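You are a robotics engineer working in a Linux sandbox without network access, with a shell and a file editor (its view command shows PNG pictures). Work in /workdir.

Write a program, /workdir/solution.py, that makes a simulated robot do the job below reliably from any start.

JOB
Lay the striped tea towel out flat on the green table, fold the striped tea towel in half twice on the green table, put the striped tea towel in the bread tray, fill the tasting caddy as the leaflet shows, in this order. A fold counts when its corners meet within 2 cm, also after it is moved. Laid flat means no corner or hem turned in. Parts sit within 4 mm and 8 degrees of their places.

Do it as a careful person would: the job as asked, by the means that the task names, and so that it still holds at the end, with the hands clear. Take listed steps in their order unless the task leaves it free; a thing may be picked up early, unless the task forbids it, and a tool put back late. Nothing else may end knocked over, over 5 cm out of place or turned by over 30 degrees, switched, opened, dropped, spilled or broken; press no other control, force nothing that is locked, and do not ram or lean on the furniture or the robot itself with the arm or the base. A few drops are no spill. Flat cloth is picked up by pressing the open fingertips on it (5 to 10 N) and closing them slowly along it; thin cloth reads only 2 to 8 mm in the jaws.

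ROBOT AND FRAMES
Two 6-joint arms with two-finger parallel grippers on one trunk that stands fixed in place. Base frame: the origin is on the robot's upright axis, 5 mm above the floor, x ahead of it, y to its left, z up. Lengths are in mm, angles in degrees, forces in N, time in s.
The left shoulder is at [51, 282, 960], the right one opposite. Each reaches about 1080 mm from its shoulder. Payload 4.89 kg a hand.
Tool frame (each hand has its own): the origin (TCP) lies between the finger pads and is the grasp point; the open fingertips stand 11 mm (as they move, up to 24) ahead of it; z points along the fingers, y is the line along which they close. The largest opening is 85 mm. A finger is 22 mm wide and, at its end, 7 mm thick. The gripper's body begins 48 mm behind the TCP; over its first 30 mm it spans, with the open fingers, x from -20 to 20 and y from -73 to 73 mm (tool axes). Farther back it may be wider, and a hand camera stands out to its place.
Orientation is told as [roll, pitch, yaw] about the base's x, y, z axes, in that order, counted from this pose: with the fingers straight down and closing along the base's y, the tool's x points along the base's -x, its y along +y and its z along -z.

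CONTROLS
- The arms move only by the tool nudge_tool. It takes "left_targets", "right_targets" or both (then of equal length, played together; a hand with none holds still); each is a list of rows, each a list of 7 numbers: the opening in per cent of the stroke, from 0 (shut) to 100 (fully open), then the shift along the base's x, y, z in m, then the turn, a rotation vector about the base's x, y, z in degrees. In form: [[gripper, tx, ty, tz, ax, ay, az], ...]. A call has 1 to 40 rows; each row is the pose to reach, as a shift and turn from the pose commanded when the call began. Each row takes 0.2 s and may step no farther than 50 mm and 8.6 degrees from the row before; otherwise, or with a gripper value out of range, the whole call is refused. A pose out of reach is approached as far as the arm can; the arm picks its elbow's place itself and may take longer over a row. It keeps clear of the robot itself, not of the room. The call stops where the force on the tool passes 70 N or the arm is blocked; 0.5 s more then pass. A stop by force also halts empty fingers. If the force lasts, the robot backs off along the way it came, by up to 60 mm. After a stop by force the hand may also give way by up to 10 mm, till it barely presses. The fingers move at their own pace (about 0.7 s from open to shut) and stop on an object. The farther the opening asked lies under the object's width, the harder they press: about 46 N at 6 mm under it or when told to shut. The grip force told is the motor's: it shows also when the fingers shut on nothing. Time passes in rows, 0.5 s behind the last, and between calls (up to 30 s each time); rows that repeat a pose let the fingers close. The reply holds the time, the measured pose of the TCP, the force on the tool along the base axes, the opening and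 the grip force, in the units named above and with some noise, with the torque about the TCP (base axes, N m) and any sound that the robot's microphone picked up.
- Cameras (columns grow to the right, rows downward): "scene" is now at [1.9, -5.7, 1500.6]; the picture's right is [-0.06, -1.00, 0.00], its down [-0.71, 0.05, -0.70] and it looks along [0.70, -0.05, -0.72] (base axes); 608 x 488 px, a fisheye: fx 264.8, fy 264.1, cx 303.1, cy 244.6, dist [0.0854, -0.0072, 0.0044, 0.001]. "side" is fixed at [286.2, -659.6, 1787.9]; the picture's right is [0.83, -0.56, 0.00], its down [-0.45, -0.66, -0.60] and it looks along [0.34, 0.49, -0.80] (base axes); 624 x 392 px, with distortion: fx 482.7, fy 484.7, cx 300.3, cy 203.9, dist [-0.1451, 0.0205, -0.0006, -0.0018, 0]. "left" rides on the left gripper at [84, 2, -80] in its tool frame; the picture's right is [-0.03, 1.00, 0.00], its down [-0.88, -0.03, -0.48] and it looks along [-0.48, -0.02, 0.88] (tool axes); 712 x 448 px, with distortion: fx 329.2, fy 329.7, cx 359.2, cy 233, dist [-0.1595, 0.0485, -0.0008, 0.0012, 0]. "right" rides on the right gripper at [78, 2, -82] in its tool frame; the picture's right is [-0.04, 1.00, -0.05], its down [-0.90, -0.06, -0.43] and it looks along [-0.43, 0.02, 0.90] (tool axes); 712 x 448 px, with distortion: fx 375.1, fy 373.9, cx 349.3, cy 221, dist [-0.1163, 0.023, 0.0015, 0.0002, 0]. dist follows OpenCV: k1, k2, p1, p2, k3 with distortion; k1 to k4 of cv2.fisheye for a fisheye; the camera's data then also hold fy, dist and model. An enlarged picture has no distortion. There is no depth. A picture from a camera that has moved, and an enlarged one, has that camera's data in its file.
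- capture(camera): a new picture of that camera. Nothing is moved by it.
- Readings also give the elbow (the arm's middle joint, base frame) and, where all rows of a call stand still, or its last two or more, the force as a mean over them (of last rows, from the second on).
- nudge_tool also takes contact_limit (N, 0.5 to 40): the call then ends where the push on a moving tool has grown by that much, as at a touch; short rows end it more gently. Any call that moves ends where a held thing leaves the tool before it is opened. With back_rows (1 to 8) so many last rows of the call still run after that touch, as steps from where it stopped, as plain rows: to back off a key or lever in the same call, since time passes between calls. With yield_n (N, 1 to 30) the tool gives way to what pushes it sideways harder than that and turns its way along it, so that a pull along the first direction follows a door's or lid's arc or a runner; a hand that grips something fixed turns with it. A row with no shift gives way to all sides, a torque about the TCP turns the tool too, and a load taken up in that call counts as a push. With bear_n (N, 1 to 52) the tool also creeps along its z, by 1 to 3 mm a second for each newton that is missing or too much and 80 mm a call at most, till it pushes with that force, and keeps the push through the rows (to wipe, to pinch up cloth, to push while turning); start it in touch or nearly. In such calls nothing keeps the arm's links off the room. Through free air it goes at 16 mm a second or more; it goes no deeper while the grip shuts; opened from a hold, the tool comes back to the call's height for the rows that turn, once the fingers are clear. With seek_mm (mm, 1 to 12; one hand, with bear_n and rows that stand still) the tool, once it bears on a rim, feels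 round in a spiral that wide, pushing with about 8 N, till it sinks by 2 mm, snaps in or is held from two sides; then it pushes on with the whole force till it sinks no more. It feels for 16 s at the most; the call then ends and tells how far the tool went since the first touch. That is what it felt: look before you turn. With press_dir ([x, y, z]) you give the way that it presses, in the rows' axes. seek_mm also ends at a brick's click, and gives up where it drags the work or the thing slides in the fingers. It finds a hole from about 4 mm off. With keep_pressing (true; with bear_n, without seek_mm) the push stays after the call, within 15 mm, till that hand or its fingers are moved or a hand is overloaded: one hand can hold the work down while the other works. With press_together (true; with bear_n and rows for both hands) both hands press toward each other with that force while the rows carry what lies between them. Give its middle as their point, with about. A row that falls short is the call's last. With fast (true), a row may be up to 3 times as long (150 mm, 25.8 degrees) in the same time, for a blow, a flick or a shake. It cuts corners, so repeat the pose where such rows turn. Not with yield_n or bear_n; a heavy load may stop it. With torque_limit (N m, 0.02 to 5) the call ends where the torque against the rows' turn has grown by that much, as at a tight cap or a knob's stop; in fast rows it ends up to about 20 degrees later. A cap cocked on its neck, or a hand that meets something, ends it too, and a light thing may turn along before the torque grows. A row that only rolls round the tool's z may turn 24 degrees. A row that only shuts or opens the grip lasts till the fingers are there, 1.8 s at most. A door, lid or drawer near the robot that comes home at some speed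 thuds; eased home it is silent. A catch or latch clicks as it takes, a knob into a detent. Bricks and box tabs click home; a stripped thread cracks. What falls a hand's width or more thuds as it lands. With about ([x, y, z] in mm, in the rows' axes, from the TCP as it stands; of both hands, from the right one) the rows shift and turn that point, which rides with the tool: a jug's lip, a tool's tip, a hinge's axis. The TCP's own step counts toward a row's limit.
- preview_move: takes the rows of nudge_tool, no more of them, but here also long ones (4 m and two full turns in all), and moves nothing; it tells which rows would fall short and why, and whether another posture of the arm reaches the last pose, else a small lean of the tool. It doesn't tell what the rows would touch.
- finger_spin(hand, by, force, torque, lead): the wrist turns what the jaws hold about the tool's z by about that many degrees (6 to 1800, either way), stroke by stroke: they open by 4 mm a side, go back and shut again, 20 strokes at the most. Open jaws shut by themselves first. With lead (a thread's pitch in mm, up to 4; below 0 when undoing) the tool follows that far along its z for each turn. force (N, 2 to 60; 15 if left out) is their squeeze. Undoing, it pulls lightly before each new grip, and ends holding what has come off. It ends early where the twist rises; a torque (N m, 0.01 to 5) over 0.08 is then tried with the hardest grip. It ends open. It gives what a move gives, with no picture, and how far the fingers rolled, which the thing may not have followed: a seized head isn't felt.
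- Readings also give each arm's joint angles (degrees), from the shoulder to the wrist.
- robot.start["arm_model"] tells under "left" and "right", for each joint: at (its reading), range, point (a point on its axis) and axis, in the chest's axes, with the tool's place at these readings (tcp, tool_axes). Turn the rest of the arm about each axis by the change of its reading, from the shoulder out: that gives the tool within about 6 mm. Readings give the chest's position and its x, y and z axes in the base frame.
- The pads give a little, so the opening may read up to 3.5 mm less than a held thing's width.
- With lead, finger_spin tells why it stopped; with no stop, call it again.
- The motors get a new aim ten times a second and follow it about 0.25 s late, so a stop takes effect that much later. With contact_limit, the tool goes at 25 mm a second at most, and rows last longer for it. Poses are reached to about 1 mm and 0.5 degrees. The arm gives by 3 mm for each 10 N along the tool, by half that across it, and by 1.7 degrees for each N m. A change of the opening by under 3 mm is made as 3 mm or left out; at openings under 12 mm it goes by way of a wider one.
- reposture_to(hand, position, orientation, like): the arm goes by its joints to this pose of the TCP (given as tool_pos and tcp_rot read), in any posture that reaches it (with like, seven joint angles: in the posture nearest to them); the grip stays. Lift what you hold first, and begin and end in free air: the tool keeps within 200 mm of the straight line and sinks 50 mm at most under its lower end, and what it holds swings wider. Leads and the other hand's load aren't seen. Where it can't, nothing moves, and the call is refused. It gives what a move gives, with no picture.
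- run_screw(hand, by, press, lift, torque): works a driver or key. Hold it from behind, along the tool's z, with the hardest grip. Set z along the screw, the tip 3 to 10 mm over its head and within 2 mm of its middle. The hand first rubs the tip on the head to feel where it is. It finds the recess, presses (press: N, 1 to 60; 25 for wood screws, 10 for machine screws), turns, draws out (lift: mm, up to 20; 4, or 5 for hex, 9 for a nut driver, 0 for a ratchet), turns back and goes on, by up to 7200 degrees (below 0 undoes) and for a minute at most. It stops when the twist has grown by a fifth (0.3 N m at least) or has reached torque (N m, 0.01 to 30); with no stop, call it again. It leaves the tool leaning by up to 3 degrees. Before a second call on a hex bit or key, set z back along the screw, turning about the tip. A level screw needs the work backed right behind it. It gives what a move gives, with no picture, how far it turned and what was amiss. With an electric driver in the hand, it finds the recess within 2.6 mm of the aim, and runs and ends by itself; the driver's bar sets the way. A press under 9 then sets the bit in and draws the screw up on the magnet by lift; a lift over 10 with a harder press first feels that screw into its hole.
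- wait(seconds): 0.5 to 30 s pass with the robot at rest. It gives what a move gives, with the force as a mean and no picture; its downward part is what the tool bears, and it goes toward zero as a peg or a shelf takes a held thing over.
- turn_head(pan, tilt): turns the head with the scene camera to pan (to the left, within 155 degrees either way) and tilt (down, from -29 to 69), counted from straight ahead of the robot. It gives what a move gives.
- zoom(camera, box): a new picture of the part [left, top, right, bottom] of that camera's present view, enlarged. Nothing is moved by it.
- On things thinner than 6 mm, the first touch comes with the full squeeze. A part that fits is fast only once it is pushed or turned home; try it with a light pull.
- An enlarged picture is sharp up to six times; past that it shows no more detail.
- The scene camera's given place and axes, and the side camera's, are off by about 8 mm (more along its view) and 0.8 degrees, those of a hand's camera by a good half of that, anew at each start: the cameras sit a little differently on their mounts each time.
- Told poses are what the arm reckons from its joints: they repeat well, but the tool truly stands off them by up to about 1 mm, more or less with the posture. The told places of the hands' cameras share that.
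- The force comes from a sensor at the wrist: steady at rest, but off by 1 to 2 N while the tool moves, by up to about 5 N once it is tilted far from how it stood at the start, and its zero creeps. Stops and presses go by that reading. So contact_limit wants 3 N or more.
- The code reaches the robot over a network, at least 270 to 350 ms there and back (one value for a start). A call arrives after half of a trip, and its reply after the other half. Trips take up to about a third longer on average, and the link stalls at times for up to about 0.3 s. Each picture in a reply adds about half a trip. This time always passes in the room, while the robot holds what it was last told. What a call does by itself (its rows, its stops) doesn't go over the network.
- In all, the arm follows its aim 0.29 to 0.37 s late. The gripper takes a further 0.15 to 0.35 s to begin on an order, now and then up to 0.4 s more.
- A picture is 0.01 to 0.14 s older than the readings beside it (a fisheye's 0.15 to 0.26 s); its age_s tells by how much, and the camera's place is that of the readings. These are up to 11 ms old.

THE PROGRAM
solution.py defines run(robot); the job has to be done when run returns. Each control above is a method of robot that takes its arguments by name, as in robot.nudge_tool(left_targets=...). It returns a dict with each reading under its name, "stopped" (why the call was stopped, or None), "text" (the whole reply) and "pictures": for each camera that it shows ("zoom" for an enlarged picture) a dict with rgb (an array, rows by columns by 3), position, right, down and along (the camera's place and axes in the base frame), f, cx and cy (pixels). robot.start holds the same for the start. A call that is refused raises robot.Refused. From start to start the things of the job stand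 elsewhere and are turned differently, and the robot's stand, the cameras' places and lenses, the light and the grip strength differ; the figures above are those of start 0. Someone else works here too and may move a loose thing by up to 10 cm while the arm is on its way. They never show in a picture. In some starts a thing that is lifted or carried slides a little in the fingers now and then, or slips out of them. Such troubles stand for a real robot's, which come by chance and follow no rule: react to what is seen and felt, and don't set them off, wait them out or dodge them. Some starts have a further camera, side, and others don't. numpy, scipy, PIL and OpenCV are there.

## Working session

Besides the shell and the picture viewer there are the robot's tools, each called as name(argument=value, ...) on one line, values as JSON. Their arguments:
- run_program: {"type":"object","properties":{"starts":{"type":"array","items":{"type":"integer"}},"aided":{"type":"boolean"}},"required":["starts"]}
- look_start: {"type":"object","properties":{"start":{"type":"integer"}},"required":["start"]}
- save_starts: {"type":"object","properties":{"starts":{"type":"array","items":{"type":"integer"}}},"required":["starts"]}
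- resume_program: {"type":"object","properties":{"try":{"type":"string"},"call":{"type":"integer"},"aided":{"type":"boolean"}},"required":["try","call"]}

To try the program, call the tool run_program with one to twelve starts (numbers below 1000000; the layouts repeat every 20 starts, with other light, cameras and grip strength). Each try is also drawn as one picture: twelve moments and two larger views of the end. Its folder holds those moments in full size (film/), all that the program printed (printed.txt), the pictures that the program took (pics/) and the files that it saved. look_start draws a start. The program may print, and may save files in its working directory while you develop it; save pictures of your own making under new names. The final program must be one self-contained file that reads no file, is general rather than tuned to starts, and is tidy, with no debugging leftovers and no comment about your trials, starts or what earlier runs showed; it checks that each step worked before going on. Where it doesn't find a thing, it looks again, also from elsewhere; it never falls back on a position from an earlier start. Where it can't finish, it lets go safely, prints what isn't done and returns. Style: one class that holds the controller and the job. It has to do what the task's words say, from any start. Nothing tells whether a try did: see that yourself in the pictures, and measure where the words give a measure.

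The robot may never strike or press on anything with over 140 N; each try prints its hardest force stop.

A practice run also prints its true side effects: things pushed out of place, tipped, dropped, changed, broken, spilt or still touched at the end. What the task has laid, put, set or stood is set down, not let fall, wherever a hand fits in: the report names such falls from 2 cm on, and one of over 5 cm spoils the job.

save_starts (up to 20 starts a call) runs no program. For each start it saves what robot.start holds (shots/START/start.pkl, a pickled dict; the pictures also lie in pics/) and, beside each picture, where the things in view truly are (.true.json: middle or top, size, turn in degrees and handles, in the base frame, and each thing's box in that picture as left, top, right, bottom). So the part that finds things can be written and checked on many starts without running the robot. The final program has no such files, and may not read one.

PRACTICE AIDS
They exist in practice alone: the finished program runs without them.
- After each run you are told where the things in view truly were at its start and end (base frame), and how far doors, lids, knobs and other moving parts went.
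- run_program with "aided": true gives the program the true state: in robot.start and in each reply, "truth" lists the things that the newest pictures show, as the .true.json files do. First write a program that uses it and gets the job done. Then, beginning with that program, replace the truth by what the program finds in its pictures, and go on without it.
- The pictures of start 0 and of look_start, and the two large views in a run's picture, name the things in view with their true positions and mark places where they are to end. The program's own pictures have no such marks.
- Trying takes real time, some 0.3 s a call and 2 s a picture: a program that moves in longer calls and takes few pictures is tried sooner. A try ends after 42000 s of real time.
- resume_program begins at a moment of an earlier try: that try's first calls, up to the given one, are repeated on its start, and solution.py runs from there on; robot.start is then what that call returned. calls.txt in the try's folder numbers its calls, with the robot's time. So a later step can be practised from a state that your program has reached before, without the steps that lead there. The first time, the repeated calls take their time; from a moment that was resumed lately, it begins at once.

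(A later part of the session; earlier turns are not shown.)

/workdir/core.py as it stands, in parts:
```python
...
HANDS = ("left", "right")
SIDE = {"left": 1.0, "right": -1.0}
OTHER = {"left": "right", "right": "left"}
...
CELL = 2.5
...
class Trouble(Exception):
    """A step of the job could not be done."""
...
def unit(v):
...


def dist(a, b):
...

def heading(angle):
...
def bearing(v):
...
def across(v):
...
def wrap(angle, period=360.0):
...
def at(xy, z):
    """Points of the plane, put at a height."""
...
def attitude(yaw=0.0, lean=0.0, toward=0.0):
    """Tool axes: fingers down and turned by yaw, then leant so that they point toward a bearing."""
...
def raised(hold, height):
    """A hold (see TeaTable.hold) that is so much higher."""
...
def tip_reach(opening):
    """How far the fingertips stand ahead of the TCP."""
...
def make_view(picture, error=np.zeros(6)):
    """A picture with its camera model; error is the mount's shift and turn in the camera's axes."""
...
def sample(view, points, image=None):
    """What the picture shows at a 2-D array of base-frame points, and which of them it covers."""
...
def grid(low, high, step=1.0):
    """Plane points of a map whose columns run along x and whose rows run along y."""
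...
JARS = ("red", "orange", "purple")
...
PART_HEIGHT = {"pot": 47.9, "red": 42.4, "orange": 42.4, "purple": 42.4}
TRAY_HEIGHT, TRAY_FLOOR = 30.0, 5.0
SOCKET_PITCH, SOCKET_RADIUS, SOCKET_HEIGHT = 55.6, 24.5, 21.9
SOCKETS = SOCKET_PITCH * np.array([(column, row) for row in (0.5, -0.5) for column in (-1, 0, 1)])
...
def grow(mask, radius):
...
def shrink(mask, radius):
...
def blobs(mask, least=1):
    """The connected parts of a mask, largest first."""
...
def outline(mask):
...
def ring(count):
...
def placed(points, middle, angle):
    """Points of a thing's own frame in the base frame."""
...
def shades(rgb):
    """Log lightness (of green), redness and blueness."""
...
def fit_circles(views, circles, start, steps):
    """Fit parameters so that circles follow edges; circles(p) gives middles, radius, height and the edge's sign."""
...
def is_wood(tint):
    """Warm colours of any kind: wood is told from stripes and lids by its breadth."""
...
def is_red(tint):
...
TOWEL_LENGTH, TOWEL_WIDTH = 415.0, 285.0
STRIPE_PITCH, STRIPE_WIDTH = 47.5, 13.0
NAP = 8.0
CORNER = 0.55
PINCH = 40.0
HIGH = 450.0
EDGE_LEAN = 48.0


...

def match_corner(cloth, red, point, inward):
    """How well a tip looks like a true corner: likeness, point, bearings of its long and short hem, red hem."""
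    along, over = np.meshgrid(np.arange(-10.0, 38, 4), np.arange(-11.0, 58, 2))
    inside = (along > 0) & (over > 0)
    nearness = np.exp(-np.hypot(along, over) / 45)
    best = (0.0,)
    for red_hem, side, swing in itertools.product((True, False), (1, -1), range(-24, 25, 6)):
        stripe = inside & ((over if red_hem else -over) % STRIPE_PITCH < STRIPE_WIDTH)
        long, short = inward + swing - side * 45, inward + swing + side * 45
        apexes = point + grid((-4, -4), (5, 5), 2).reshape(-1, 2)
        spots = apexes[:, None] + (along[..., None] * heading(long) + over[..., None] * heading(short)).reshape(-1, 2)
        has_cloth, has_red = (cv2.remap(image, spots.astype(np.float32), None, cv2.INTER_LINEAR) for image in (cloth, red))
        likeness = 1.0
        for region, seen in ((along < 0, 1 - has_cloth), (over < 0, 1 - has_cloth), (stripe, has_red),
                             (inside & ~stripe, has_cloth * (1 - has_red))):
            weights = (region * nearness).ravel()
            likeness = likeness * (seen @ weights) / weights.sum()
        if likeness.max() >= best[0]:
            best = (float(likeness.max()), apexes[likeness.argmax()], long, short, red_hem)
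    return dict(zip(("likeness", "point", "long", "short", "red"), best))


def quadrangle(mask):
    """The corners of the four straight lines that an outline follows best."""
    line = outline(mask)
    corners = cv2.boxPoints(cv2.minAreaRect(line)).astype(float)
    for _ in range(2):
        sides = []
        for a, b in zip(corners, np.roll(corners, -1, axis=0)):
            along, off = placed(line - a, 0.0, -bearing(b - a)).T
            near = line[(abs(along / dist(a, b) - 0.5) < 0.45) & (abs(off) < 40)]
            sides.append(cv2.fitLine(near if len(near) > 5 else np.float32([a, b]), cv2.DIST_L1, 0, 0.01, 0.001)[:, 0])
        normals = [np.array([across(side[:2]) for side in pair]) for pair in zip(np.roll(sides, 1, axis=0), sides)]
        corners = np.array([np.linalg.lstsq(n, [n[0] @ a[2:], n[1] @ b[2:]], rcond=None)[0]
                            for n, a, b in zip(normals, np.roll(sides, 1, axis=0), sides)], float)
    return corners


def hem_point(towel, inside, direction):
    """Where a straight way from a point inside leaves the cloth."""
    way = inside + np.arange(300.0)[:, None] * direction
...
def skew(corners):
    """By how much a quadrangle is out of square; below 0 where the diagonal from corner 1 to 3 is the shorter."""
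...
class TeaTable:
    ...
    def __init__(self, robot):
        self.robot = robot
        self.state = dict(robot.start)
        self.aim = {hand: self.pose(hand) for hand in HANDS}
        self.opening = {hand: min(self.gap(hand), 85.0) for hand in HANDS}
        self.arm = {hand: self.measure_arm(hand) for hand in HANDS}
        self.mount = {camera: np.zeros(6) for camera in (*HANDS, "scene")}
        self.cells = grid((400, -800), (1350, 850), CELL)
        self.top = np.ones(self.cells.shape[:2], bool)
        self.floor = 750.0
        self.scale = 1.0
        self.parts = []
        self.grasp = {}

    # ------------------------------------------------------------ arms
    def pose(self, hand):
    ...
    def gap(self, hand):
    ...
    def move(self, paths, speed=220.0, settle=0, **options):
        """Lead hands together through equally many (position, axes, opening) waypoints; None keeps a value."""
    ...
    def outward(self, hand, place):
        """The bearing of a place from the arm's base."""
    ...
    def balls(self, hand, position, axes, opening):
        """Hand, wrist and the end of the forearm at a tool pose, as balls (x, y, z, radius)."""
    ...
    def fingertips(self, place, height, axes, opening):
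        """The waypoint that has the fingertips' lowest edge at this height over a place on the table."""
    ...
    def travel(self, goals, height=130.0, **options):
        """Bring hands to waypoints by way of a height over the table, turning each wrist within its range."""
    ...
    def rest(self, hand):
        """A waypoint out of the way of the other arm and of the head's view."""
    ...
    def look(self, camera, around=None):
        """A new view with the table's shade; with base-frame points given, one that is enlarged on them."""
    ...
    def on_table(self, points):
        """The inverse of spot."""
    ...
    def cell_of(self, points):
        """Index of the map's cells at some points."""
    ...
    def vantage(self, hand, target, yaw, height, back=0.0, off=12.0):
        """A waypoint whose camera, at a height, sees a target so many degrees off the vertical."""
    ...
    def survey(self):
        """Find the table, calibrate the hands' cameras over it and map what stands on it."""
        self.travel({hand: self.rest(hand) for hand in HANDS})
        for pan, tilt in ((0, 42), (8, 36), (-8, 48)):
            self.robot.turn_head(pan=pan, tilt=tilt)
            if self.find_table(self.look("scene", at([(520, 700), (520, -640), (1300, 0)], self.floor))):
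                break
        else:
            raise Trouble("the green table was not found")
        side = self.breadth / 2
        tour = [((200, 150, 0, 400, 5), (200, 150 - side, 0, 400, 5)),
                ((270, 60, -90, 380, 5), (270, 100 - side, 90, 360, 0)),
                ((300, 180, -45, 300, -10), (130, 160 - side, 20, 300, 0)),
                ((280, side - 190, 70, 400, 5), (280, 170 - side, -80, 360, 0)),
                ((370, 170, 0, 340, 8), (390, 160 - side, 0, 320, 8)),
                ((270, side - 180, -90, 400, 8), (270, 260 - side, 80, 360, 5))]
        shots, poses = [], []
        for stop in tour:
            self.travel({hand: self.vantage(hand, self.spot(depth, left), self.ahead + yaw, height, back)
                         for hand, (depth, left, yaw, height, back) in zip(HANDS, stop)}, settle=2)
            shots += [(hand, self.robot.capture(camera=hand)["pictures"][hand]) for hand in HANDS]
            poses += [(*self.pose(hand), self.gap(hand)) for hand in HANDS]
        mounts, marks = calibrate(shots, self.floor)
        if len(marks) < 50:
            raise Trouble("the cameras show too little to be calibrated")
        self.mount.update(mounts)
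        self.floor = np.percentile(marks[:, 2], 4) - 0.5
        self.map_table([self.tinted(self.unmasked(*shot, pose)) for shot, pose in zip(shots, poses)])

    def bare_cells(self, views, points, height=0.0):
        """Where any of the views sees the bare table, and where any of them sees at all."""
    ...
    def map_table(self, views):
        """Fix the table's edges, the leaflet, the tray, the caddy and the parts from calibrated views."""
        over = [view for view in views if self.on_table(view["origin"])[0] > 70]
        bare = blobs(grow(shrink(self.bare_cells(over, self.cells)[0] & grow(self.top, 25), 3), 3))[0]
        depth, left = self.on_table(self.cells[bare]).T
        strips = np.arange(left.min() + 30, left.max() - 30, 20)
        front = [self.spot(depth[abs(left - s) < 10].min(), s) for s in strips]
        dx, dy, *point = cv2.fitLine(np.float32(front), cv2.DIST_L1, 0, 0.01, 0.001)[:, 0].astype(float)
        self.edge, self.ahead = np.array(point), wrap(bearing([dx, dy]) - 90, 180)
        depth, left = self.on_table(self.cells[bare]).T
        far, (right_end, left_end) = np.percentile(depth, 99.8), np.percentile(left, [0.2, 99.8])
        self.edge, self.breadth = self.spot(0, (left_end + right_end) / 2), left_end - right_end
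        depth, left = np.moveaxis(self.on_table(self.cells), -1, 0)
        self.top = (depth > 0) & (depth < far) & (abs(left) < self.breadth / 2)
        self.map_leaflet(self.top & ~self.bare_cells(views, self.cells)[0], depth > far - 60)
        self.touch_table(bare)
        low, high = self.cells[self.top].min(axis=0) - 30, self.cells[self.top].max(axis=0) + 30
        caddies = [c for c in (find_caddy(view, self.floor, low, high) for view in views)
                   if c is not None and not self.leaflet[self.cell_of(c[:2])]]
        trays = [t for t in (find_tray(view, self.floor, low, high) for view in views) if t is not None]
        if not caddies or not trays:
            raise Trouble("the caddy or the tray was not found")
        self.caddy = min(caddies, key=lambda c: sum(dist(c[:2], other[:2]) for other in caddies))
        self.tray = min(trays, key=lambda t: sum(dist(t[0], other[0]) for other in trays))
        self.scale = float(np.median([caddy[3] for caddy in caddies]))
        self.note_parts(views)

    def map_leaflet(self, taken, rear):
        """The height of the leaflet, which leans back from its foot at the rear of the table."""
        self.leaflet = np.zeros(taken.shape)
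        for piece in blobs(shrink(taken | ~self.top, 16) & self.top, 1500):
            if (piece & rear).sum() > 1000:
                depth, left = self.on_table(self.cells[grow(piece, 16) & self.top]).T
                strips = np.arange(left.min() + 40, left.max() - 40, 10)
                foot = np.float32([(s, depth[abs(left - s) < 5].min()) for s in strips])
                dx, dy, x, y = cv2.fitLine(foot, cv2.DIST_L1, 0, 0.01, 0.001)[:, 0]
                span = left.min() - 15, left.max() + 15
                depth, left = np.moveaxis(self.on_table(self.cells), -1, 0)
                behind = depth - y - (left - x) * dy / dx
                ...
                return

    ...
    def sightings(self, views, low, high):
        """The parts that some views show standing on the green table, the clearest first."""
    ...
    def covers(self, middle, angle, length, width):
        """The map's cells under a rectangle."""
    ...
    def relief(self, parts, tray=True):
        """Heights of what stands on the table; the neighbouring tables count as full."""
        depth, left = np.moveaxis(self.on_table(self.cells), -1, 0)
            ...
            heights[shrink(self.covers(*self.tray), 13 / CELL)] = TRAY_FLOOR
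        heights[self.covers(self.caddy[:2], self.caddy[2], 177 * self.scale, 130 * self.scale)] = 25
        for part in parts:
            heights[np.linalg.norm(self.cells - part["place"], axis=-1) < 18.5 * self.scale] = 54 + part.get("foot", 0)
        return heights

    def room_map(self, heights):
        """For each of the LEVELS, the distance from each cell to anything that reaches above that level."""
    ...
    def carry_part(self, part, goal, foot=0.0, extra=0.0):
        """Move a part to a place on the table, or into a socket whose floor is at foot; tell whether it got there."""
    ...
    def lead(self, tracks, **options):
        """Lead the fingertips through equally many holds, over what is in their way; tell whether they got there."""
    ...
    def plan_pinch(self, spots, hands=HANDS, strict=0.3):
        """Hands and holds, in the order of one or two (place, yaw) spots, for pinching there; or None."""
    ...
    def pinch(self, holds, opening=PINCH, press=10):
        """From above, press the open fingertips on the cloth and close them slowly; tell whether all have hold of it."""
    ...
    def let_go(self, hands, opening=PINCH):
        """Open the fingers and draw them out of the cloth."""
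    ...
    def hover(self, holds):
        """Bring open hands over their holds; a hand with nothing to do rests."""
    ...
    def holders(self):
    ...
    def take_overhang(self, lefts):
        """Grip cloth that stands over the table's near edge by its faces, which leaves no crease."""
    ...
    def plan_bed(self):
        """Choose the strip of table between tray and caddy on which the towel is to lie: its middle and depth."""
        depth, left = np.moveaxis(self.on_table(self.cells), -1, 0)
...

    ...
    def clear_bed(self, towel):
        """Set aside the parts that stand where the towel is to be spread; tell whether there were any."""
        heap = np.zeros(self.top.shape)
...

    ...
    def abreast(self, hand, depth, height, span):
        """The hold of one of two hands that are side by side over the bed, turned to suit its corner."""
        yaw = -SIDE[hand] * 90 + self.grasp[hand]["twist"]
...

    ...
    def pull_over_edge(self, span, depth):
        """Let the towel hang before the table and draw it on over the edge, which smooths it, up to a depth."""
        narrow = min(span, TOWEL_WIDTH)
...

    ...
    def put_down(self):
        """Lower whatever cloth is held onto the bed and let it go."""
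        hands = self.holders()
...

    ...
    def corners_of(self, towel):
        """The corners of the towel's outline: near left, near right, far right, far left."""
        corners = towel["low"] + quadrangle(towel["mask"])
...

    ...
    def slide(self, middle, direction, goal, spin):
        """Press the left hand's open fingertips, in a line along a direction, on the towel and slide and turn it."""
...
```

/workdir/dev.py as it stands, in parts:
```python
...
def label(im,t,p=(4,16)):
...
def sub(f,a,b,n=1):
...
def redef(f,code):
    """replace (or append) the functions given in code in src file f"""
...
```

View /workdir/v/a.png

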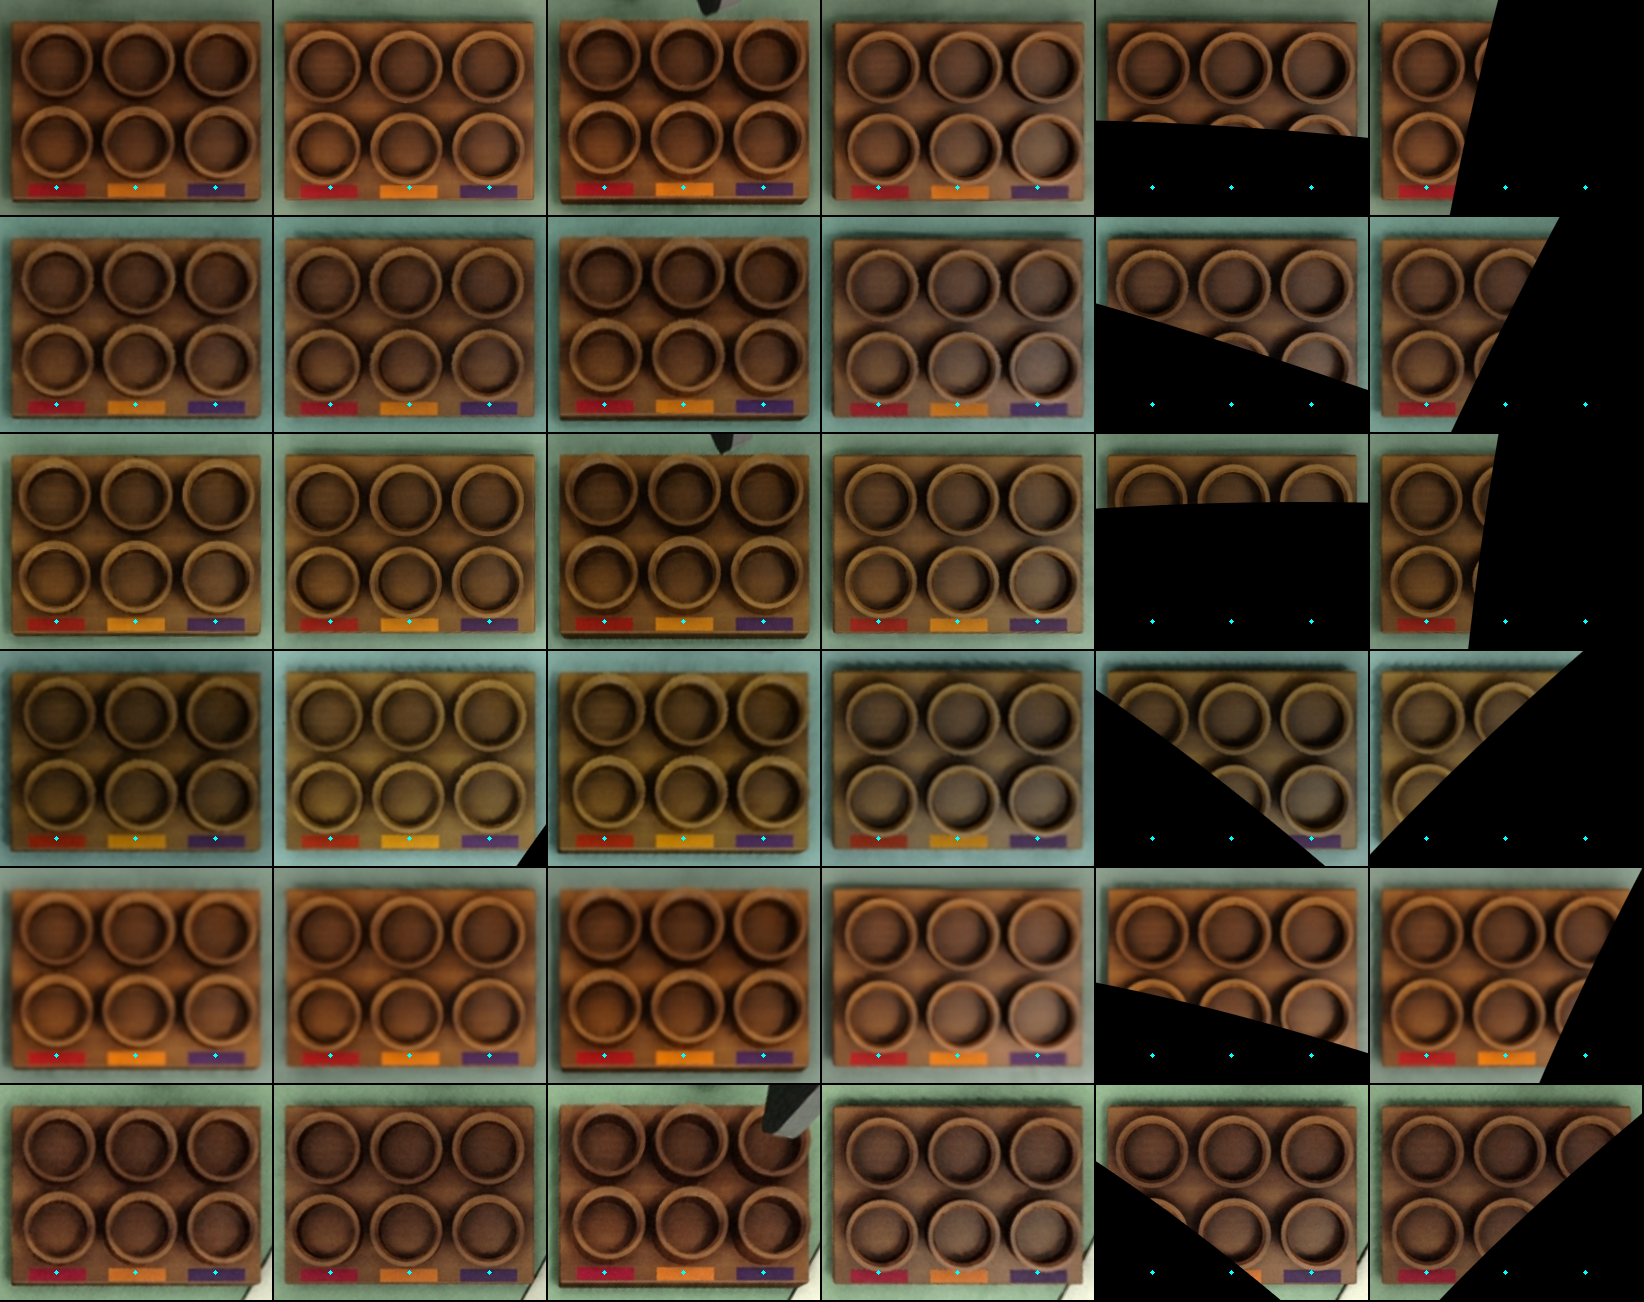

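```bash
cd /workdir && cp -r src src_old && cat > src/r_towel.py <<'E'

    # ------------------------------------------------------------ making room

    def lane(self):
        """How far to the left the caddy ends, and the tray begins and ends."""
        left = self.on_table(self.cells)[..., 1]
        return left[self.under_caddy()].max(), left[self.covers(*self.tray)].min(), left[self.covers(*self.tray)].max()

    def plan_bed(self):
        """Choose the strip of table between tray and caddy on which the towel is to lie: its middle and depth."""
        caddy, tray, _ = self.lane()
        self.bed = max((tray + caddy) / 2, min(tray - TOWEL_WIDTH / 2 - 30, caddy + TOWEL_WIDTH / 2 + 90))
        depth, left = np.moveaxis(self.on_table(self.cells), -1, 0)
        strip = (abs(left - self.bed) < TOWEL_WIDTH / 2 + 10) & (depth > 100)
        self.bed_depth = depth[strip & ((self.leaflet > 0) | ~self.top)].min()

    def shift_tray(self):
        """Where the bed is too narrow, draw the tray a little to the left by its rim; tell whether that was done."""
        caddy, tray, end = self.lane()
        shift = min(TOWEL_WIDTH + 80 - (tray - caddy), self.breadth / 2 + 5 - end, self.tray_leeway)
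        if shift < 10:
            return False
        middle, angle, *sides = self.tray
        way, axes = heading(self.ahead + 90), attitude(self.ahead)
        rim = middle + way / np.max(2 * abs(placed(way, 0.0, -angle)) / sides)
        self.swing("left", self.fingertips(rim - 55 * way, 130, axes, 0.0), settle=1)
        if not self.things_moved([self.look("left")]):
            self.tray_leeway -= shift
            if self.move({"left": [self.fingertips(rim - 55 * way, height, axes, 0.0) for height in (45, 16)]}):
                self.move({"left": [self.fingertips(rim + (shift - back) * way, 16, axes, 0.0) for back in (24, 24, 34)]},
                          speed=50)
        return True

    def clear_bed(self, towel):
        """Set aside the parts that stand where the towel is to be spread; tell whether there were any."""
        heap = np.zeros(self.top.shape)
        heap[self.cell_of(cloth_points(towel, 12))] = 45
        left = self.on_table(self.cells)[..., 1]
        usable = (shrink(self.top, 36 / CELL) & (left < self.bed)
                  & (np.linalg.norm(self.cells - self.arm["right"]["base"][:2], axis=-1) < 900))
        moved = False
        for part in sorted(self.parts, key=lambda p: abs(self.on_table(p["place"])[1] - self.bed)):
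            aside = abs(left - self.bed) - TOWEL_WIDTH / 2 - (95 if part["kind"] == "pot" else 70)
            room = self.room_map(np.maximum(self.relief([p for p in self.parts if p is not part]), heap))[0]
            merit = np.where(usable & (room > 34), np.minimum(room, 48) - 0.01 * room + np.minimum(aside, 15), -1e3)
            goal = np.unravel_index(merit.argmax(), merit.shape)
            now = aside[self.cell_of(part["place"])]
            if now < 0 and merit[goal] > -500 and aside[goal] > now + 14:
                moved = True
                if not self.carry_part(part, self.cells[goal], extra=heap):
                    break
        return moved

    def make_room(self):
        """Move aside what leaves the towel too little room, and look at the things again after that."""
        for _ in range(6):
            self.plan_bed()
            if not (self.shift_tray() or self.clear_bed(self.read_towel(self.bed_views()))):
                return
            self.see_things()

    # ------------------------------------------------------------ seeing the towel

    def bed_views(self, depth=210.0, hands=HANDS):
        """Look down on the bed from its sides."""
        middle = self.spot(depth, self.bed)
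        self.travel({hand: (*self.vantage(hand, middle, self.ahead - SIDE[hand] * 90, 390, 0, 26)[:2], 14.0)
                     for hand in hands}, settle=2)
        return [self.look(hand) for hand in hands]

    def read_towel(self, views):
        """The towel as 1 mm maps of its cloth, its stripes and their parallax, and the tips of its outline."""
        low = self.spot(240, self.bed) - 330
        points = grid(low, low + 660)
        bare, covered = self.bare_cells(views, points, NAP)
        free = (self.top & ~grow(self.relief(self.parts) > 0, 1))[self.cell_of(points)]
        images, seen = zip(*(sample(view, at(points, self.floor + NAP)) for view in views))
        reds = [is_red(shades(image) - view["table"]) for image, view in zip(images, views)]
        red = np.average(reds, axis=0, weights=np.array(seen) + 1e-3)
        pieces = blobs(grow(shrink(covered & ~bare & free, 3), 3), 3000)
        mask = max(pieces, key=lambda piece: red[piece].sum(), default=red < 0)
        mask = ndimage.binary_fill_holes(mask | stripe_hull(mask, red > 0.6, self.on_table(points)[..., 0]))
        red = (red * mask).astype(np.float32)
        return {"low": low, "mask": mask, "red": red, "parallax": (reds[0] ^ reds[-1]) & mask, "views": views,
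                "tips": read_tips(mask, red, low) if pieces else []}

    def see_towel(self, depth=210.0):
        """Look at the towel with both hands, and make room again if things have been moved."""
        views = self.bed_views(depth)
        if self.things_moved(views):
            self.see_things()
            self.make_room()
            views = self.bed_views(depth)
        for elsewhere in (100.0, 320.0, None):
            towel = self.read_towel(views)
            if towel["red"].sum() > 1000:
                return towel
            if elsewhere is None:
                raise Trouble("the towel was not found")
            views = self.bed_views(elsewhere)

    def corners_of(self, towel):
        """The corners of the towel's outline: near left, near right, far right, far left."""
        corners = towel["low"] + quadrangle(towel["mask"])
        return np.array(sorted(corners, key=lambda p: (bearing(p - corners.mean(axis=0)) - self.ahead - 90) % 360))

    # ------------------------------------------------------------ laying the towel flat

    def plan_tip(self, hand, tip):
        """The holds for pinching inside a tip, with a ridge along its short hem and the camera on the outer side."""
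        easy = self.ahead - SIDE[hand] * 60
        return self.plan_pinch([(tip["spot"], easy + wrap(tip["short"] - easy, 180))], [hand])

    def take_tip(self, hand, tip):
        """Pinch inside a tip after a close look at it; tell whether the hand holds it."""
        for opening in (PINCH, PINCH + 10, PINCH + 20):
            first = self.plan_tip(hand, tip)
            if not first:
                return False
            self.hover(first)
            near = [t for t in self.read_towel([self.look(hand)])["tips"] if dist(t["spot"], tip["spot"]) < 40]
            tip = max(near, key=lambda t: t["likeness"] - dist(t["point"], tip["point"]) / 100, default=None)
            holds = tip and self.plan_tip(hand, tip)
            if not holds:
                return False
            if abs(holds[hand][3] - first[hand][3]) > 25:
                self.hover(holds)
            if self.pinch(holds, opening):
                self.twist[hand] = wrap(holds[hand][3] - tip["short"])
                return True
        return False

    def abreast(self, hand, depth, height, span, lean=0.0):
        """The hold of one of two hands that are side by side over the bed, turned to suit its corner."""
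        straight = self.outward(hand, self.spot(200, self.bed + SIDE[hand] * 120)) + SIDE[hand] * 10
        yaw = straight + np.clip(wrap(self.ahead - SIDE[hand] * 90 + self.twist[hand] - straight), -150, 150)
        return np.array([*self.spot(depth, self.bed + SIDE[hand] * span / 2), height, yaw, *lean * heading(self.ahead)])

    def draw(self, *stages, **options):
        """Lead the hands that hold the cloth through stages, as abreast takes them; tell whether they kept it."""
        hands = self.holders()
        if hands:
            self.lead({hand: [self.abreast(hand, *stage) for stage in stages] for hand in hands}, **options)
        return bool(hands) and self.holders() == hands

    def lift_abreast(self):
        """Lift the towel with both hands, wherever they are, and bring them side by side."""
        tracks = {hand: [raised(self.hold(hand), max(120 - self.hold(hand)[2], 0))] for hand in HANDS}
        middle, line = (tracks["left"][0] + tracks["right"][0])[:2] / 2, (tracks["left"][0] - tracks["right"][0])[:2]
        for share, hand in itertools.product(np.linspace(0.25, 1, 4), HANDS):
            span = np.linalg.norm(line) - 0.3 * share * max(np.linalg.norm(line) - 150, 0)
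            hold = tracks[hand][0] + share * (self.abreast(hand, 70, HIGH, span) - tracks[hand][0])
            hold[:2] = (middle + share * (self.spot(70, self.bed) - middle)
                        + SIDE[hand] * span / 2 * heading(bearing(line) + share * wrap(self.ahead + 90 - bearing(line))))
            tracks[hand].append(hold)
        self.lead(tracks, speed=180, settle=2)

    def stretch(self):
        """Draw the hands apart until the cloth is taut, though not along a whole diagonal; tell their distance."""
        if len(self.holders()) < 2 or not self.draw((70, HIGH, WIDEST), speed=15, contact_limit=3.5):
            return 0.0
        span = dist(*(self.hold(hand)[:2] for hand in HANDS)) - 8
        self.debug("taut", span, self.twist)
        return span

    def pull_over_edge(self, span, depth):
        """Let the towel hang before the table and draw it on over the edge, which smooths it, up to a depth."""
        narrow = min(span, 250)
        return (self.draw((70, HIGH, span), (-70, HIGH, span), (-60, 150, span), speed=160)
                and self.draw((30, 110, min(span, 330)), (150, 90, min(span, 280)), (depth, 60, narrow),
                              (depth, 20, narrow), speed=120))

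    def trail(self, hand):
        """Let the towel hang from one hand and draw it toward the robot, so that its lowest corner trails."""
        self.travel({OTHER[hand]: self.rest(OTHER[hand])})
        self.lead({hand: [raised(self.hold(hand), max(200 - self.hold(hand)[2], 0))]}, speed=150)
        far = min(self.bed_depth - 90, 350)
        return (self.draw((150, 500, 0), (far, 480, 0, 35), speed=160, settle=4)
                and self.draw((120, 260, 0), (0, 90, 80), (-100, 60, 180), speed=120))

    def fetch_corner(self, keeper, beside):
        """Let the free hand pinch the corner beside the keeper's, or else the farthest; tell how far off that is."""
        held = self.hold(keeper)[:2]
        tips = self.read_towel(self.bed_views(130.0 if beside else 220.0, [OTHER[keeper]]))["tips"]

        def merit(tip):
            if not beside:
                return tip["likeness"] + dist(held, tip["point"]) / 150
            return (tip["likeness"] + 0.4 * unit(held - tip["point"]) @ heading(tip["short"])
                    - abs(dist(held, tip["point"]) - 220) / 300)

        trailing = [tip for tip in tips if (held - tip["point"]) @ heading(self.ahead + 180 * (not beside)) > 110]
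        for tip in sorted(trailing, key=merit, reverse=True)[:2]:
            if self.take_tip(OTHER[keeper], tip):
                return dist(held, tip["point"])
        return 0.0

    def put_down(self):
        """Lower whatever cloth is held onto the bed and let it go."""
        hands = self.holders()
        if any(self.hold(hand)[2] > 30 or self.on_table(self.hold(hand))[0] < 0 for hand in hands):
            if len(hands) == 1:
                self.travel({OTHER[hands[0]]: self.rest(OTHER[hands[0]])})
            span = min(dist(*(self.hold(hand)[:2] for hand in HANDS)), 200) * (len(hands) - 1)
            self.draw((80, HIGH, span), (300, 20, span), speed=150)
        if hands:
            self.let_go(hands)

    def unfurl(self, towel):
        """Work from any tip to the corners of a short hem, and lay the towel down with the other one in front.

        Hung from one hand, the towel's lowest point is a corner. Spread between this and its far end,
        the corner beside it hangs free.
        """
        for tip in sorted(towel["tips"], key=lambda t: t["angle"] / 400 - t["likeness"])[:4]:
            keeper = "left" if self.on_table(tip["spot"])[1] > self.bed else "right"
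            keeper = keeper if self.plan_tip(keeper, tip) else OTHER[keeper]
            if self.take_tip(keeper, tip):
                break
        span = 0.0
        for _ in range(8):
            beside = len(self.holders()) == 2 and self.pull_over_edge(span, 320)
            if not self.holders():
                return
            if beside:
                self.let_go([OTHER[keeper]])
            else:
                keeper, = self.holders()
                if not self.trail(keeper):
                    return
            reach = self.fetch_corner(keeper, beside)
            if not reach:
                break
            self.lift_abreast()
            span = self.stretch() if beside or reach > 0.92 * TOWEL_LENGTH else 0.0
            if beside and abs(span - (TOWEL_WIDTH - 2 * INSET)) < 50:
                if self.pull_over_edge(span, min(self.bed_depth - 45, TOWEL_LENGTH - 25)):
                    break
            elif len(self.holders()) == 2 and span < (0.75 if beside else 0.93) * WIDEST:
                self.draw((70, 500, 170), speed=150)
                self.move({keeper: [(None, None, 60.0)]}, settle=2)
            keeper = OTHER[keeper]
        self.put_down()

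    def lay_out(self, left, right):
        """Slide the near hem's corners over the table's edge, take it by its faces and lay the towel like a carpet."""
        along, width = unit(left - right), max(dist(left, right), TOWEL_WIDTH - 10)
        self.rub({hand: (corner - 65 * across(along) - SIDE[hand] * INSET * along,
                         self.spot(65 - OVERHANG, self.bed + SIDE[hand] * (width / 2 - INSET)))
                  for hand, corner in zip(HANDS, (left, right))})
        self.debug("over")
        span, far = width - 64, min(self.bed_depth - 25, 450)
        self.twist = dict.fromkeys(HANDS, 0.0)
        if (self.take_overhang({hand: self.bed + SIDE[hand] * span / 2 for hand in HANDS})
                and self.draw((70, 70, span, 45), (230, 290, span, 35), (far, 425, span, 60), speed=130, settle=5)
                and self.debug("hang") is None
                and self.draw((far, 385, span, 60), (far - 55, 345, span, 55), (far - 230, 175, span, 45),
                              (far - 375, 42, span, 48), (far - 418, 5, span, 48), speed=110)):
            self.let_go(HANDS, 18.0)
        self.put_down()

    def haul_in(self, towel):
        """Slide the towel farther onto the table while it hangs over the edge; tell how it lies then."""
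        for _ in range(3):
            depth = self.on_table(cloth_points(towel))[:, 0]
            shift = min(15 - depth.min(), self.bed_depth + 5 - depth.max())
            inside = cloth_points(towel, 50) if shrink(towel["mask"], 50).any() else cloth_points(towel, 10)
            if depth.min() > 3 or shift < 8:
                break
            wish = self.spot(min(depth.max() - 90, 280), self.on_table(inside.mean(axis=0))[1])
            place = inside[np.linalg.norm(inside - wish, axis=1).argmin()]
            self.slide(place, self.ahead + 90, place + shift * heading(self.ahead), 0.0)
            towel = self.see_towel()
        return towel

    def square(self, towel):
        """Tug the spread towel along its shorter diagonal until it is smooth and square; tell how it lies then."""
        for attempt in range(4):
            corners = self.corners_of(towel)
            off = skew(corners)
            if attempt and abs(off) < 0.8:
                break
            left, right = corners[[3, 1] if off < 0 else [0, 2]]
            way, stretch = unit(left - right), min((5 if attempt else 12) + 4 * abs(off), 32)
            self.rub({hand: (corner - 70 * SIDE[hand] * way, corner + (stretch / 2 - 70) * SIDE[hand] * way)
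                      for hand, corner in zip(HANDS, (left, right))})
            towel = self.see_towel()
        return towel

    def is_spread(self, towel, leeway):
        """Whether the towel lies lengthways with all of its size and no corner or hem turned in."""
        corners = self.corners_of(towel)
        lengths, widths = sides(corners)
        missing = max(np.linalg.norm(cloth_points(towel) - corner, axis=1).min() for corner in corners)
        bump = cv2.blur(towel["parallax"].astype(np.float32), (15, 95)).max()
        self.debug("spread?", lengths, widths, skew(corners), missing, bump, self.on_table(corners).ravel())
        return (min(lengths) > (1 - 0.07 * leeway) * TOWEL_LENGTH and min(widths) > (1 - 0.08 * leeway) * TOWEL_WIDTH
                and missing < 20 * leeway and bump < 0.4 * leeway)

    def lay_flat(self):
        """Spread the towel on the bed and tell how it lies."""
        tries = 0
        for _ in range(12):
            towel = self.haul_in(self.see_towel())
            if self.is_spread(towel, 1.3):
                towel = self.haul_in(self.square(towel))
                if self.is_spread(towel, 1.0):
                    return towel
            hem = near_hem(towel, self.ahead)
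            if hem and tries < 2:
                self.lay_out(*hem)
                tries += 1
            else:
                self.unfurl(towel)
                tries = 0
        raise Trouble("the towel does not lie flat")

    def debug(self, *a):
        pass
E
cat > e.py <<'E'
from dev import *
sub('d_','''NAP = 8.0
CORNER = 0.55
PINCH = 40.0
HIGH = 450.0
EDGE_LEAN = 48.0
''','''NAP = 5.0         # height of the cloth's face over the table
PINCH = 40.0      # opening from which the fingers gather cloth
INSET = 40.0      # distance of a pinch from the hems; a nearer one would curl the corner
HIGH = 450.0      # height at which the towel hangs free from two hands
WIDEST = 370.0    # span that leaves a diagonal just slack
OVERHANG = 26.0   # how far a hem is slid over the table's edge to be gripped
EDGE_LEAN = 48.0  # lean of the hand that grips it there
''')
redef('d_','''
def match_corner(cloth, red, point, inward):
    """How well a tip looks like a true corner, with stripes along one hem, and the bearing of its short hem."""
    along, over = np.meshgrid(np.arange(-10.0, 38, 4), np.arange(-11.0, 58, 2))
    inside = (along > 0) & (over > 0)
    nearness = np.exp(-np.hypot(along, over) / 45)
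    apexes = point + grid((-4, -4), (5, 5), 2).reshape(-1, 2)
    matches = []
    for red_hem, side, swing in itertools.product((True, False), (1, -1), range(-24, 25, 6)):
        stripe = inside & ((over if red_hem else -over) % STRIPE_PITCH < STRIPE_WIDTH)
        long, short = inward + swing - side * 45, inward + swing + side * 45
        spots = apexes[:, None] + (along[..., None] * heading(long) + over[..., None] * heading(short)).reshape(-1, 2)
        has_cloth, has_red = (cv2.remap(image, spots.astype(np.float32), None, cv2.INTER_LINEAR) for image in (cloth, red))
        likeness = 1.0
        for region, seen in ((along < 0, 1 - has_cloth), (over < 0, 1 - has_cloth), (stripe, has_red),
                             (inside & ~stripe, has_cloth * (1 - has_red))):
            weights = (region * nearness).ravel()
            likeness = likeness * (seen @ weights) / weights.sum()
        matches.append((float(likeness.max()), short))
    return max(matches)

def read_tips(mask, red, low):
    """The tips of the towel's outline, each with the spot inside it at which it can be pinched."""
    margin = ndimage.distance_transform_edt(mask)
    inside = np.argwhere(margin >= min(24, margin.max()))[:, ::-1]
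    found = []
    for point, inward, angle in tips(mask):
        likeness, short = match_corner(mask.astype(np.float32), red, point, inward)
        spot = inside[np.linalg.norm(inside - point - 1.37 * INSET * heading(inward), axis=1).argmin()]
        found.append({"point": low + point, "spot": low + spot, "angle": angle, "likeness": likeness, "short": short})
    return found

def stripe_hull(mask, red, depth):
    """The cloth before the table's edge, which is told from the floor by its stripes only."""
    stripes = ndimage.binary_propagation(red & mask & (depth < 30), mask=red & (depth < 30))
    hull = np.zeros(mask.shape, np.uint8)
    if (stripes & (depth < 0)).any():
        cv2.fillConvexPoly(hull, cv2.convexHull(np.int32(np.argwhere(stripes)[:, ::-1])), 1)
    return (hull > 0) & (depth < 5)

def cloth_points(towel, margin=0):
    """The points of the table that the towel covers, so far inside its outline."""
    return towel["low"] + np.argwhere(shrink(towel["mask"], margin))[:, ::-1]

def along_line(towel, layer, start, end):
    """The points of a line, and what one of the towel's maps holds there."""
    line = np.linspace(start, end, int(dist(start, end)) + 2)
    return line, cv2.remap(towel[layer].astype(np.float32), np.float32([line - towel["low"]]), None, cv2.INTER_LINEAR)[0]

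def hem_point(towel, inside, direction):
    """Where a straight way from a point inside leaves the cloth."""
    line, cloth = along_line(towel, "mask", inside, inside + 300 * direction)
    return line[np.argmax(cloth < 0.5)]

def near_hem(towel, ahead):
    """The left and the right corner of a short hem that lies open toward the robot, or None."""
    cloth, hems = towel["low"] + outline(towel["mask"]), []
    for left, right in itertools.permutations([tip["point"] for tip in towel["tips"] if tip["angle"] < 135], 2):
        along, inward = unit(right - left), across(unit(right - left))
        if (0.8 < dist(left, right) / TOWEL_WIDTH < 1.15 and inward @ heading(ahead) > 0.8
                and ((cloth - left) @ inward).min() > -22):
            ends = left + 25 * inward - 8 * along, right + 25 * inward + 8 * along
            stripes = ndimage.label(ndimage.uniform_filter1d(along_line(towel, "red", *ends)[1], 5) > 0.3)[1]
            if stripes >= 5 and along_line(towel, "mask", *ends)[1].mean() > 0.85:
                hems.append((left, right))
    return max(hems, key=lambda hem: dist(*hem), default=None)

def sides(corners):
    """The lengths of a quadrangle's left and right side, and of its near and far side."""
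    a, b, c, d = corners
    return np.array([[dist(a, d), dist(b, c)], [dist(a, b), dist(d, c)]])
''')
sub('m_','''        self.grasp = {}
''','''        self.edge = self.ahead = self.breadth = self.leaflet = None
        self.tray = self.caddy = self.bed = self.bed_depth = None
        self.tray_leeway = 38.0
        self.twist = dict.fromkeys(HANDS, 0.0)
''')
redef('m_','''
    def stance(self):
        """Both hands' poses and openings."""
        return {hand: (*self.pose(hand), self.gap(hand)) for hand in HANDS}

    def unmasked(self, camera, picture, stance=None):
        """The view of a picture, without the parts that the camera's own fingers and the other arm hide."""
        view = make_view(picture, self.mount[camera])
        if camera in HANDS:
            stance = stance or self.stance()
            position, axes, opening = stance[camera]
            view["hidden"] = np.zeros(view["rgb"].shape[:2], np.uint8)
            half, tip = opening / 2, tip_reach(opening)
            finger = [(14, half - 3, tip + 3), (14, half + 12, tip + 3), (15, half - 3, tip - 40), (16, half + 24, tip - 40)]
            links = finger[2:] + [(22, 5, -50), (22, 76, -50), (20, half + 35, tip - 48)]
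            bodies = [np.array([(a * x, side * y, z) for x, y, z in shape for a in (1, -1)]) @ axes.T + position
                      for shape, side in itertools.product((finger, links), (1, -1))]
            sphere = np.vstack([np.roll(at(ring(16), 0.0), k, axis=1) for k in range(3)])
            bodies += [ball[:3] + 1.15 * ball[3] * sphere for ball in self.balls(OTHER[camera], *stance[OTHER[camera]])]
            for pixels in (project(view, body) for body in bodies):
                if (pixels[:, 0] > -1e3).sum() > 2:
                    cv2.fillConvexPoly(view["hidden"], cv2.convexHull(pixels[pixels[:, 0] > -1e3].astype(np.int32)), 1)
        return view
''')
sub('n_','''            poses += [(*self.pose(hand), self.gap(hand)) for hand in HANDS]
''','''            stances += [self.stance()] * 2
''')
sub('n_','shots, poses = [], []','shots, stances = [], []')
sub('n_','self.unmasked(*shot, pose)) for shot, pose in zip(shots, poses)','self.unmasked(*shot, stance)) for shot, stance in zip(shots, stances)')
s=open('src/n_survey.py').read(); a=s.index('        low, high = self.cells[self.top].min(axis=0) - 30, self.cells[self.top].max(axis=0) + 30\n        caddies'); b=s.index('    def map_leaflet')
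open('src/n_survey.py','w').write(s[:a]+'''        if not self.note_things(views):
            self.see_things()

    def note_things(self, views):
        """Note where the views show the caddy, the tray and the parts; tell whether all of them are known."""
        low, high = self.cells[self.top].min(axis=0) - 60, self.cells[self.top].max(axis=0) + 60
        caddies = [c for c in (find_caddy(view, self.floor, low, high) for view in views)
                   if c is not None and not self.leaflet[self.cell_of(c[:2])]]
        trays = [t for t in (find_tray(view, self.floor, low, high) for view in views) if t is not None]
        if not caddies or not trays:
            return False
        if self.caddy is None:
            self.scale = float(np.median([caddy[3] for caddy in caddies]))
        self.caddy = min(caddies, key=lambda c: sum(dist(c[:2], other[:2]) for other in caddies))
        self.tray = min(trays, key=lambda t: sum(dist(t[0], other[0]) for other in trays))
        self.note_parts(views, low, high)
        return len(self.parts) == len(SOCKETS)

    def see_things(self):
        """Look at both ends of the table, from as many sides as it takes to find all the things again."""
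        views, side = [], self.breadth / 2
        for depth, yaw, height in ((260, 85, 400), (230, 0, 400), (370, 60, 360), (130, 30, 360), (280, -80, 360)):
            self.travel({hand: self.vantage(hand, self.spot(depth, SIDE[hand] * (side - 150)),
                                            self.ahead - SIDE[hand] * yaw, height, 8, 10) for hand in HANDS}, settle=2)
            views += [self.look(hand) for hand in HANDS]
            if len(views) > 2 and self.note_things(views):
                return
        if self.caddy is None:
            raise Trouble("the caddy or the tray was not found")

    def things_moved(self, views):
        """Whether the views show bare table where the tray, the caddy or a part is thought to stand."""
        bare = self.bare_cells(views, self.cells)[0]
        return (any(bare[shrink(ground, 3)].mean() > 0.04 for ground in (self.covers(*self.tray), self.under_caddy()))
                or any(self.is_gone(part, views) for part in self.parts))

    def is_gone(self, part, views):
        return self.bare_cells(views, part["place"] + grid((-10, -10), (11, 11), 4))[0].mean() > 0.75

'''+s[b:])
redef('n_','''
    def note_parts(self, views, low, high):
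        """Bring the list of parts up to date with what the views show."""
        seen = self.sightings(views, low, high)
        for old in self.parts:
            if not self.is_gone(old, views) and all(dist(old["place"], part["place"]) > 30 for part in seen):
                seen.append(old)
        self.parts = [part for kind in PART_HEIGHT
                      for part in [p for p in seen if p["kind"] == kind][:3 if kind == "pot" else 1]]
        for part in self.parts:
            part["foot"] = SOCKET_FLOOR * self.scale * self.under_caddy()[self.cell_of(part["place"])]

    def under_caddy(self):
        return self.covers(self.caddy[:2], self.caddy[2], 177 * self.scale, 130 * self.scale)
''')
sub('n_','heights[self.covers(self.caddy[:2], self.caddy[2], 177 * self.scale, 130 * self.scale)] = 25','heights[self.under_caddy()] = 25')
sub('n_','part.get("foot", 0)','part["foot"]')
sub('c_','SOCKET_PITCH, SOCKET_RADIUS, SOCKET_HEIGHT = 55.6, 24.5, 21.9','SOCKET_PITCH, SOCKET_RADIUS, SOCKET_HEIGHT, SOCKET_FLOOR = 55.6, 24.5, 21.9, 11.0\nLABELS = np.array([(column * SOCKET_PITCH, -58.5) for column in (-1, 0, 1)])')
redef('c_','''
def fit_caddy(view, floor, start):
    """Fit the rims of the caddy's sockets to a view, beginning with a guess; tell the fit and its clarity."""
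    return fit_circles([view], lambda p: (placed(SOCKETS * p[3], p[:2], p[2]), SOCKET_RADIUS * p[3],
                                          floor + SOCKET_HEIGHT * p[3], 1), start, [1.5, 1.5, 1, 0.01])

def find_caddy(view, floor, low, high):
    """Middle, direction of the rows and scale of the caddy's grid of sockets, or None."""
    image, seen = sample(view, at(grid(low, high, 2), floor + 12))
    tint = shades(image) - view["table"]
    wood = ndimage.binary_fill_holes(shrink(grow(is_wood(tint) & seen, 1), 1))
    fits = []
    for piece in blobs(grow(shrink(wood, 15), 15), 2500):
        middle, sides, angle = cv2.minAreaRect(outline(piece) * 2)
        if max(sides) < 225:
            fits.append(fit_caddy(view, floor, [*(low + middle), angle + 90 * (sides[1] > sides[0]), max(sides) / 174]))
    fit, clarity = max(fits, key=lambda f: f[1], default=(None, 0))
    return fit if clarity > 0.5 else None

def read_labels(view, floor, caddy):
    """The caddy, turned so that its second row is the labelled one, and the kind of part for each socket."""
    def label_shades(fit):
        spots = LABELS[:, None] + grid((-12, -1.5), (13, 2), 1.5).reshape(-1, 2)
        image, _ = sample(view, at(placed(spots * fit[3], fit[:2], fit[2]), floor + SOCKET_FLOOR * fit[3]))
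        return np.median(shades(image), axis=1)

    caddy = max((caddy, caddy + [0, 0, 180, 0]), key=lambda fit: label_shades(fit).std(axis=0).prod())
    lightness, _, blueness = label_shades(caddy).T
    order = max(itertools.permutations(JARS), key=lambda o: lightness[o.index("orange")] + blueness[o.index("purple")])
    return caddy, ["pot"] * 3 + list(order)

def find_tray(view, floor, low, high):
    """Middle, direction of the long side, length and width of the tray, or None."""
    image, seen = sample(view, at(grid(low, high, 2), floor + TRAY_HEIGHT))
    for piece in blobs(grow(shrink(is_wood(shades(image) - view["table"]) & seen, 12), 12), 8000):
        middle, sides, angle = cv2.minAreaRect(outline(piece) * 2)
        whole = seen[grow(piece, 2) & ~piece].mean() > 0.85 and 4 * piece.sum() > 0.7 * np.prod(sides)
        if whole and 150 < min(sides) < 260 and 215 < max(sides) < 330:
            return low + middle, wrap(angle + 90 * (sides[1] > sides[0]), 180), max(sides), min(sides)
    return None
''')
E
python3 e.py && grep -n "sides" core.py | head -40
```

```text
366:        middle, sides, angle = cv2.minAreaRect(outline(piece) * 2)
367:        if max(sides) < 225:
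368:            fits.append(fit_caddy(view, floor, [*(low + middle), angle + 90 * (sides[1] > sides[0]), max(sides) / 174]))
387:        middle, sides, angle = cv2.minAreaRect(outline(piece) * 2)
388:        whole = seen[grow(piece, 2) & ~piece].mean() > 0.85 and 4 * piece.sum() > 0.7 * np.prod(sides)
389:        if whole and 150 < min(sides) < 260 and 215 < max(sides) < 330:
390:            return low + middle, wrap(angle + 90 * (sides[1] > sides[0]), 180), max(sides), min(sides)
462:        sides = []
466:            sides.append(cv2.fitLine(near if len(near) > 5 else np.float32([a, b]), cv2.DIST_L1, 0, 0.01, 0.001)[:, 0])
467:        normals = [np.array([across(side[:2]) for side in pair]) for pair in zip(np.roll(sides, 1, axis=0), sides)]
469:                            for n, a, b in zip(normals, np.roll(sides, 1, axis=0), sides)], float)
531:def sides(corners):
854:        """Look at both ends of the table, from as many sides as it takes to find all the things again."""
1221:        middle, angle, *sides = self.tray
1223:        rim = middle + way / np.max(2 * abs(placed(way, 0.0, -angle)) / sides)
1263:        """Look down on the bed from its sides."""
1491:        lengths, widths = sides(corners)
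```

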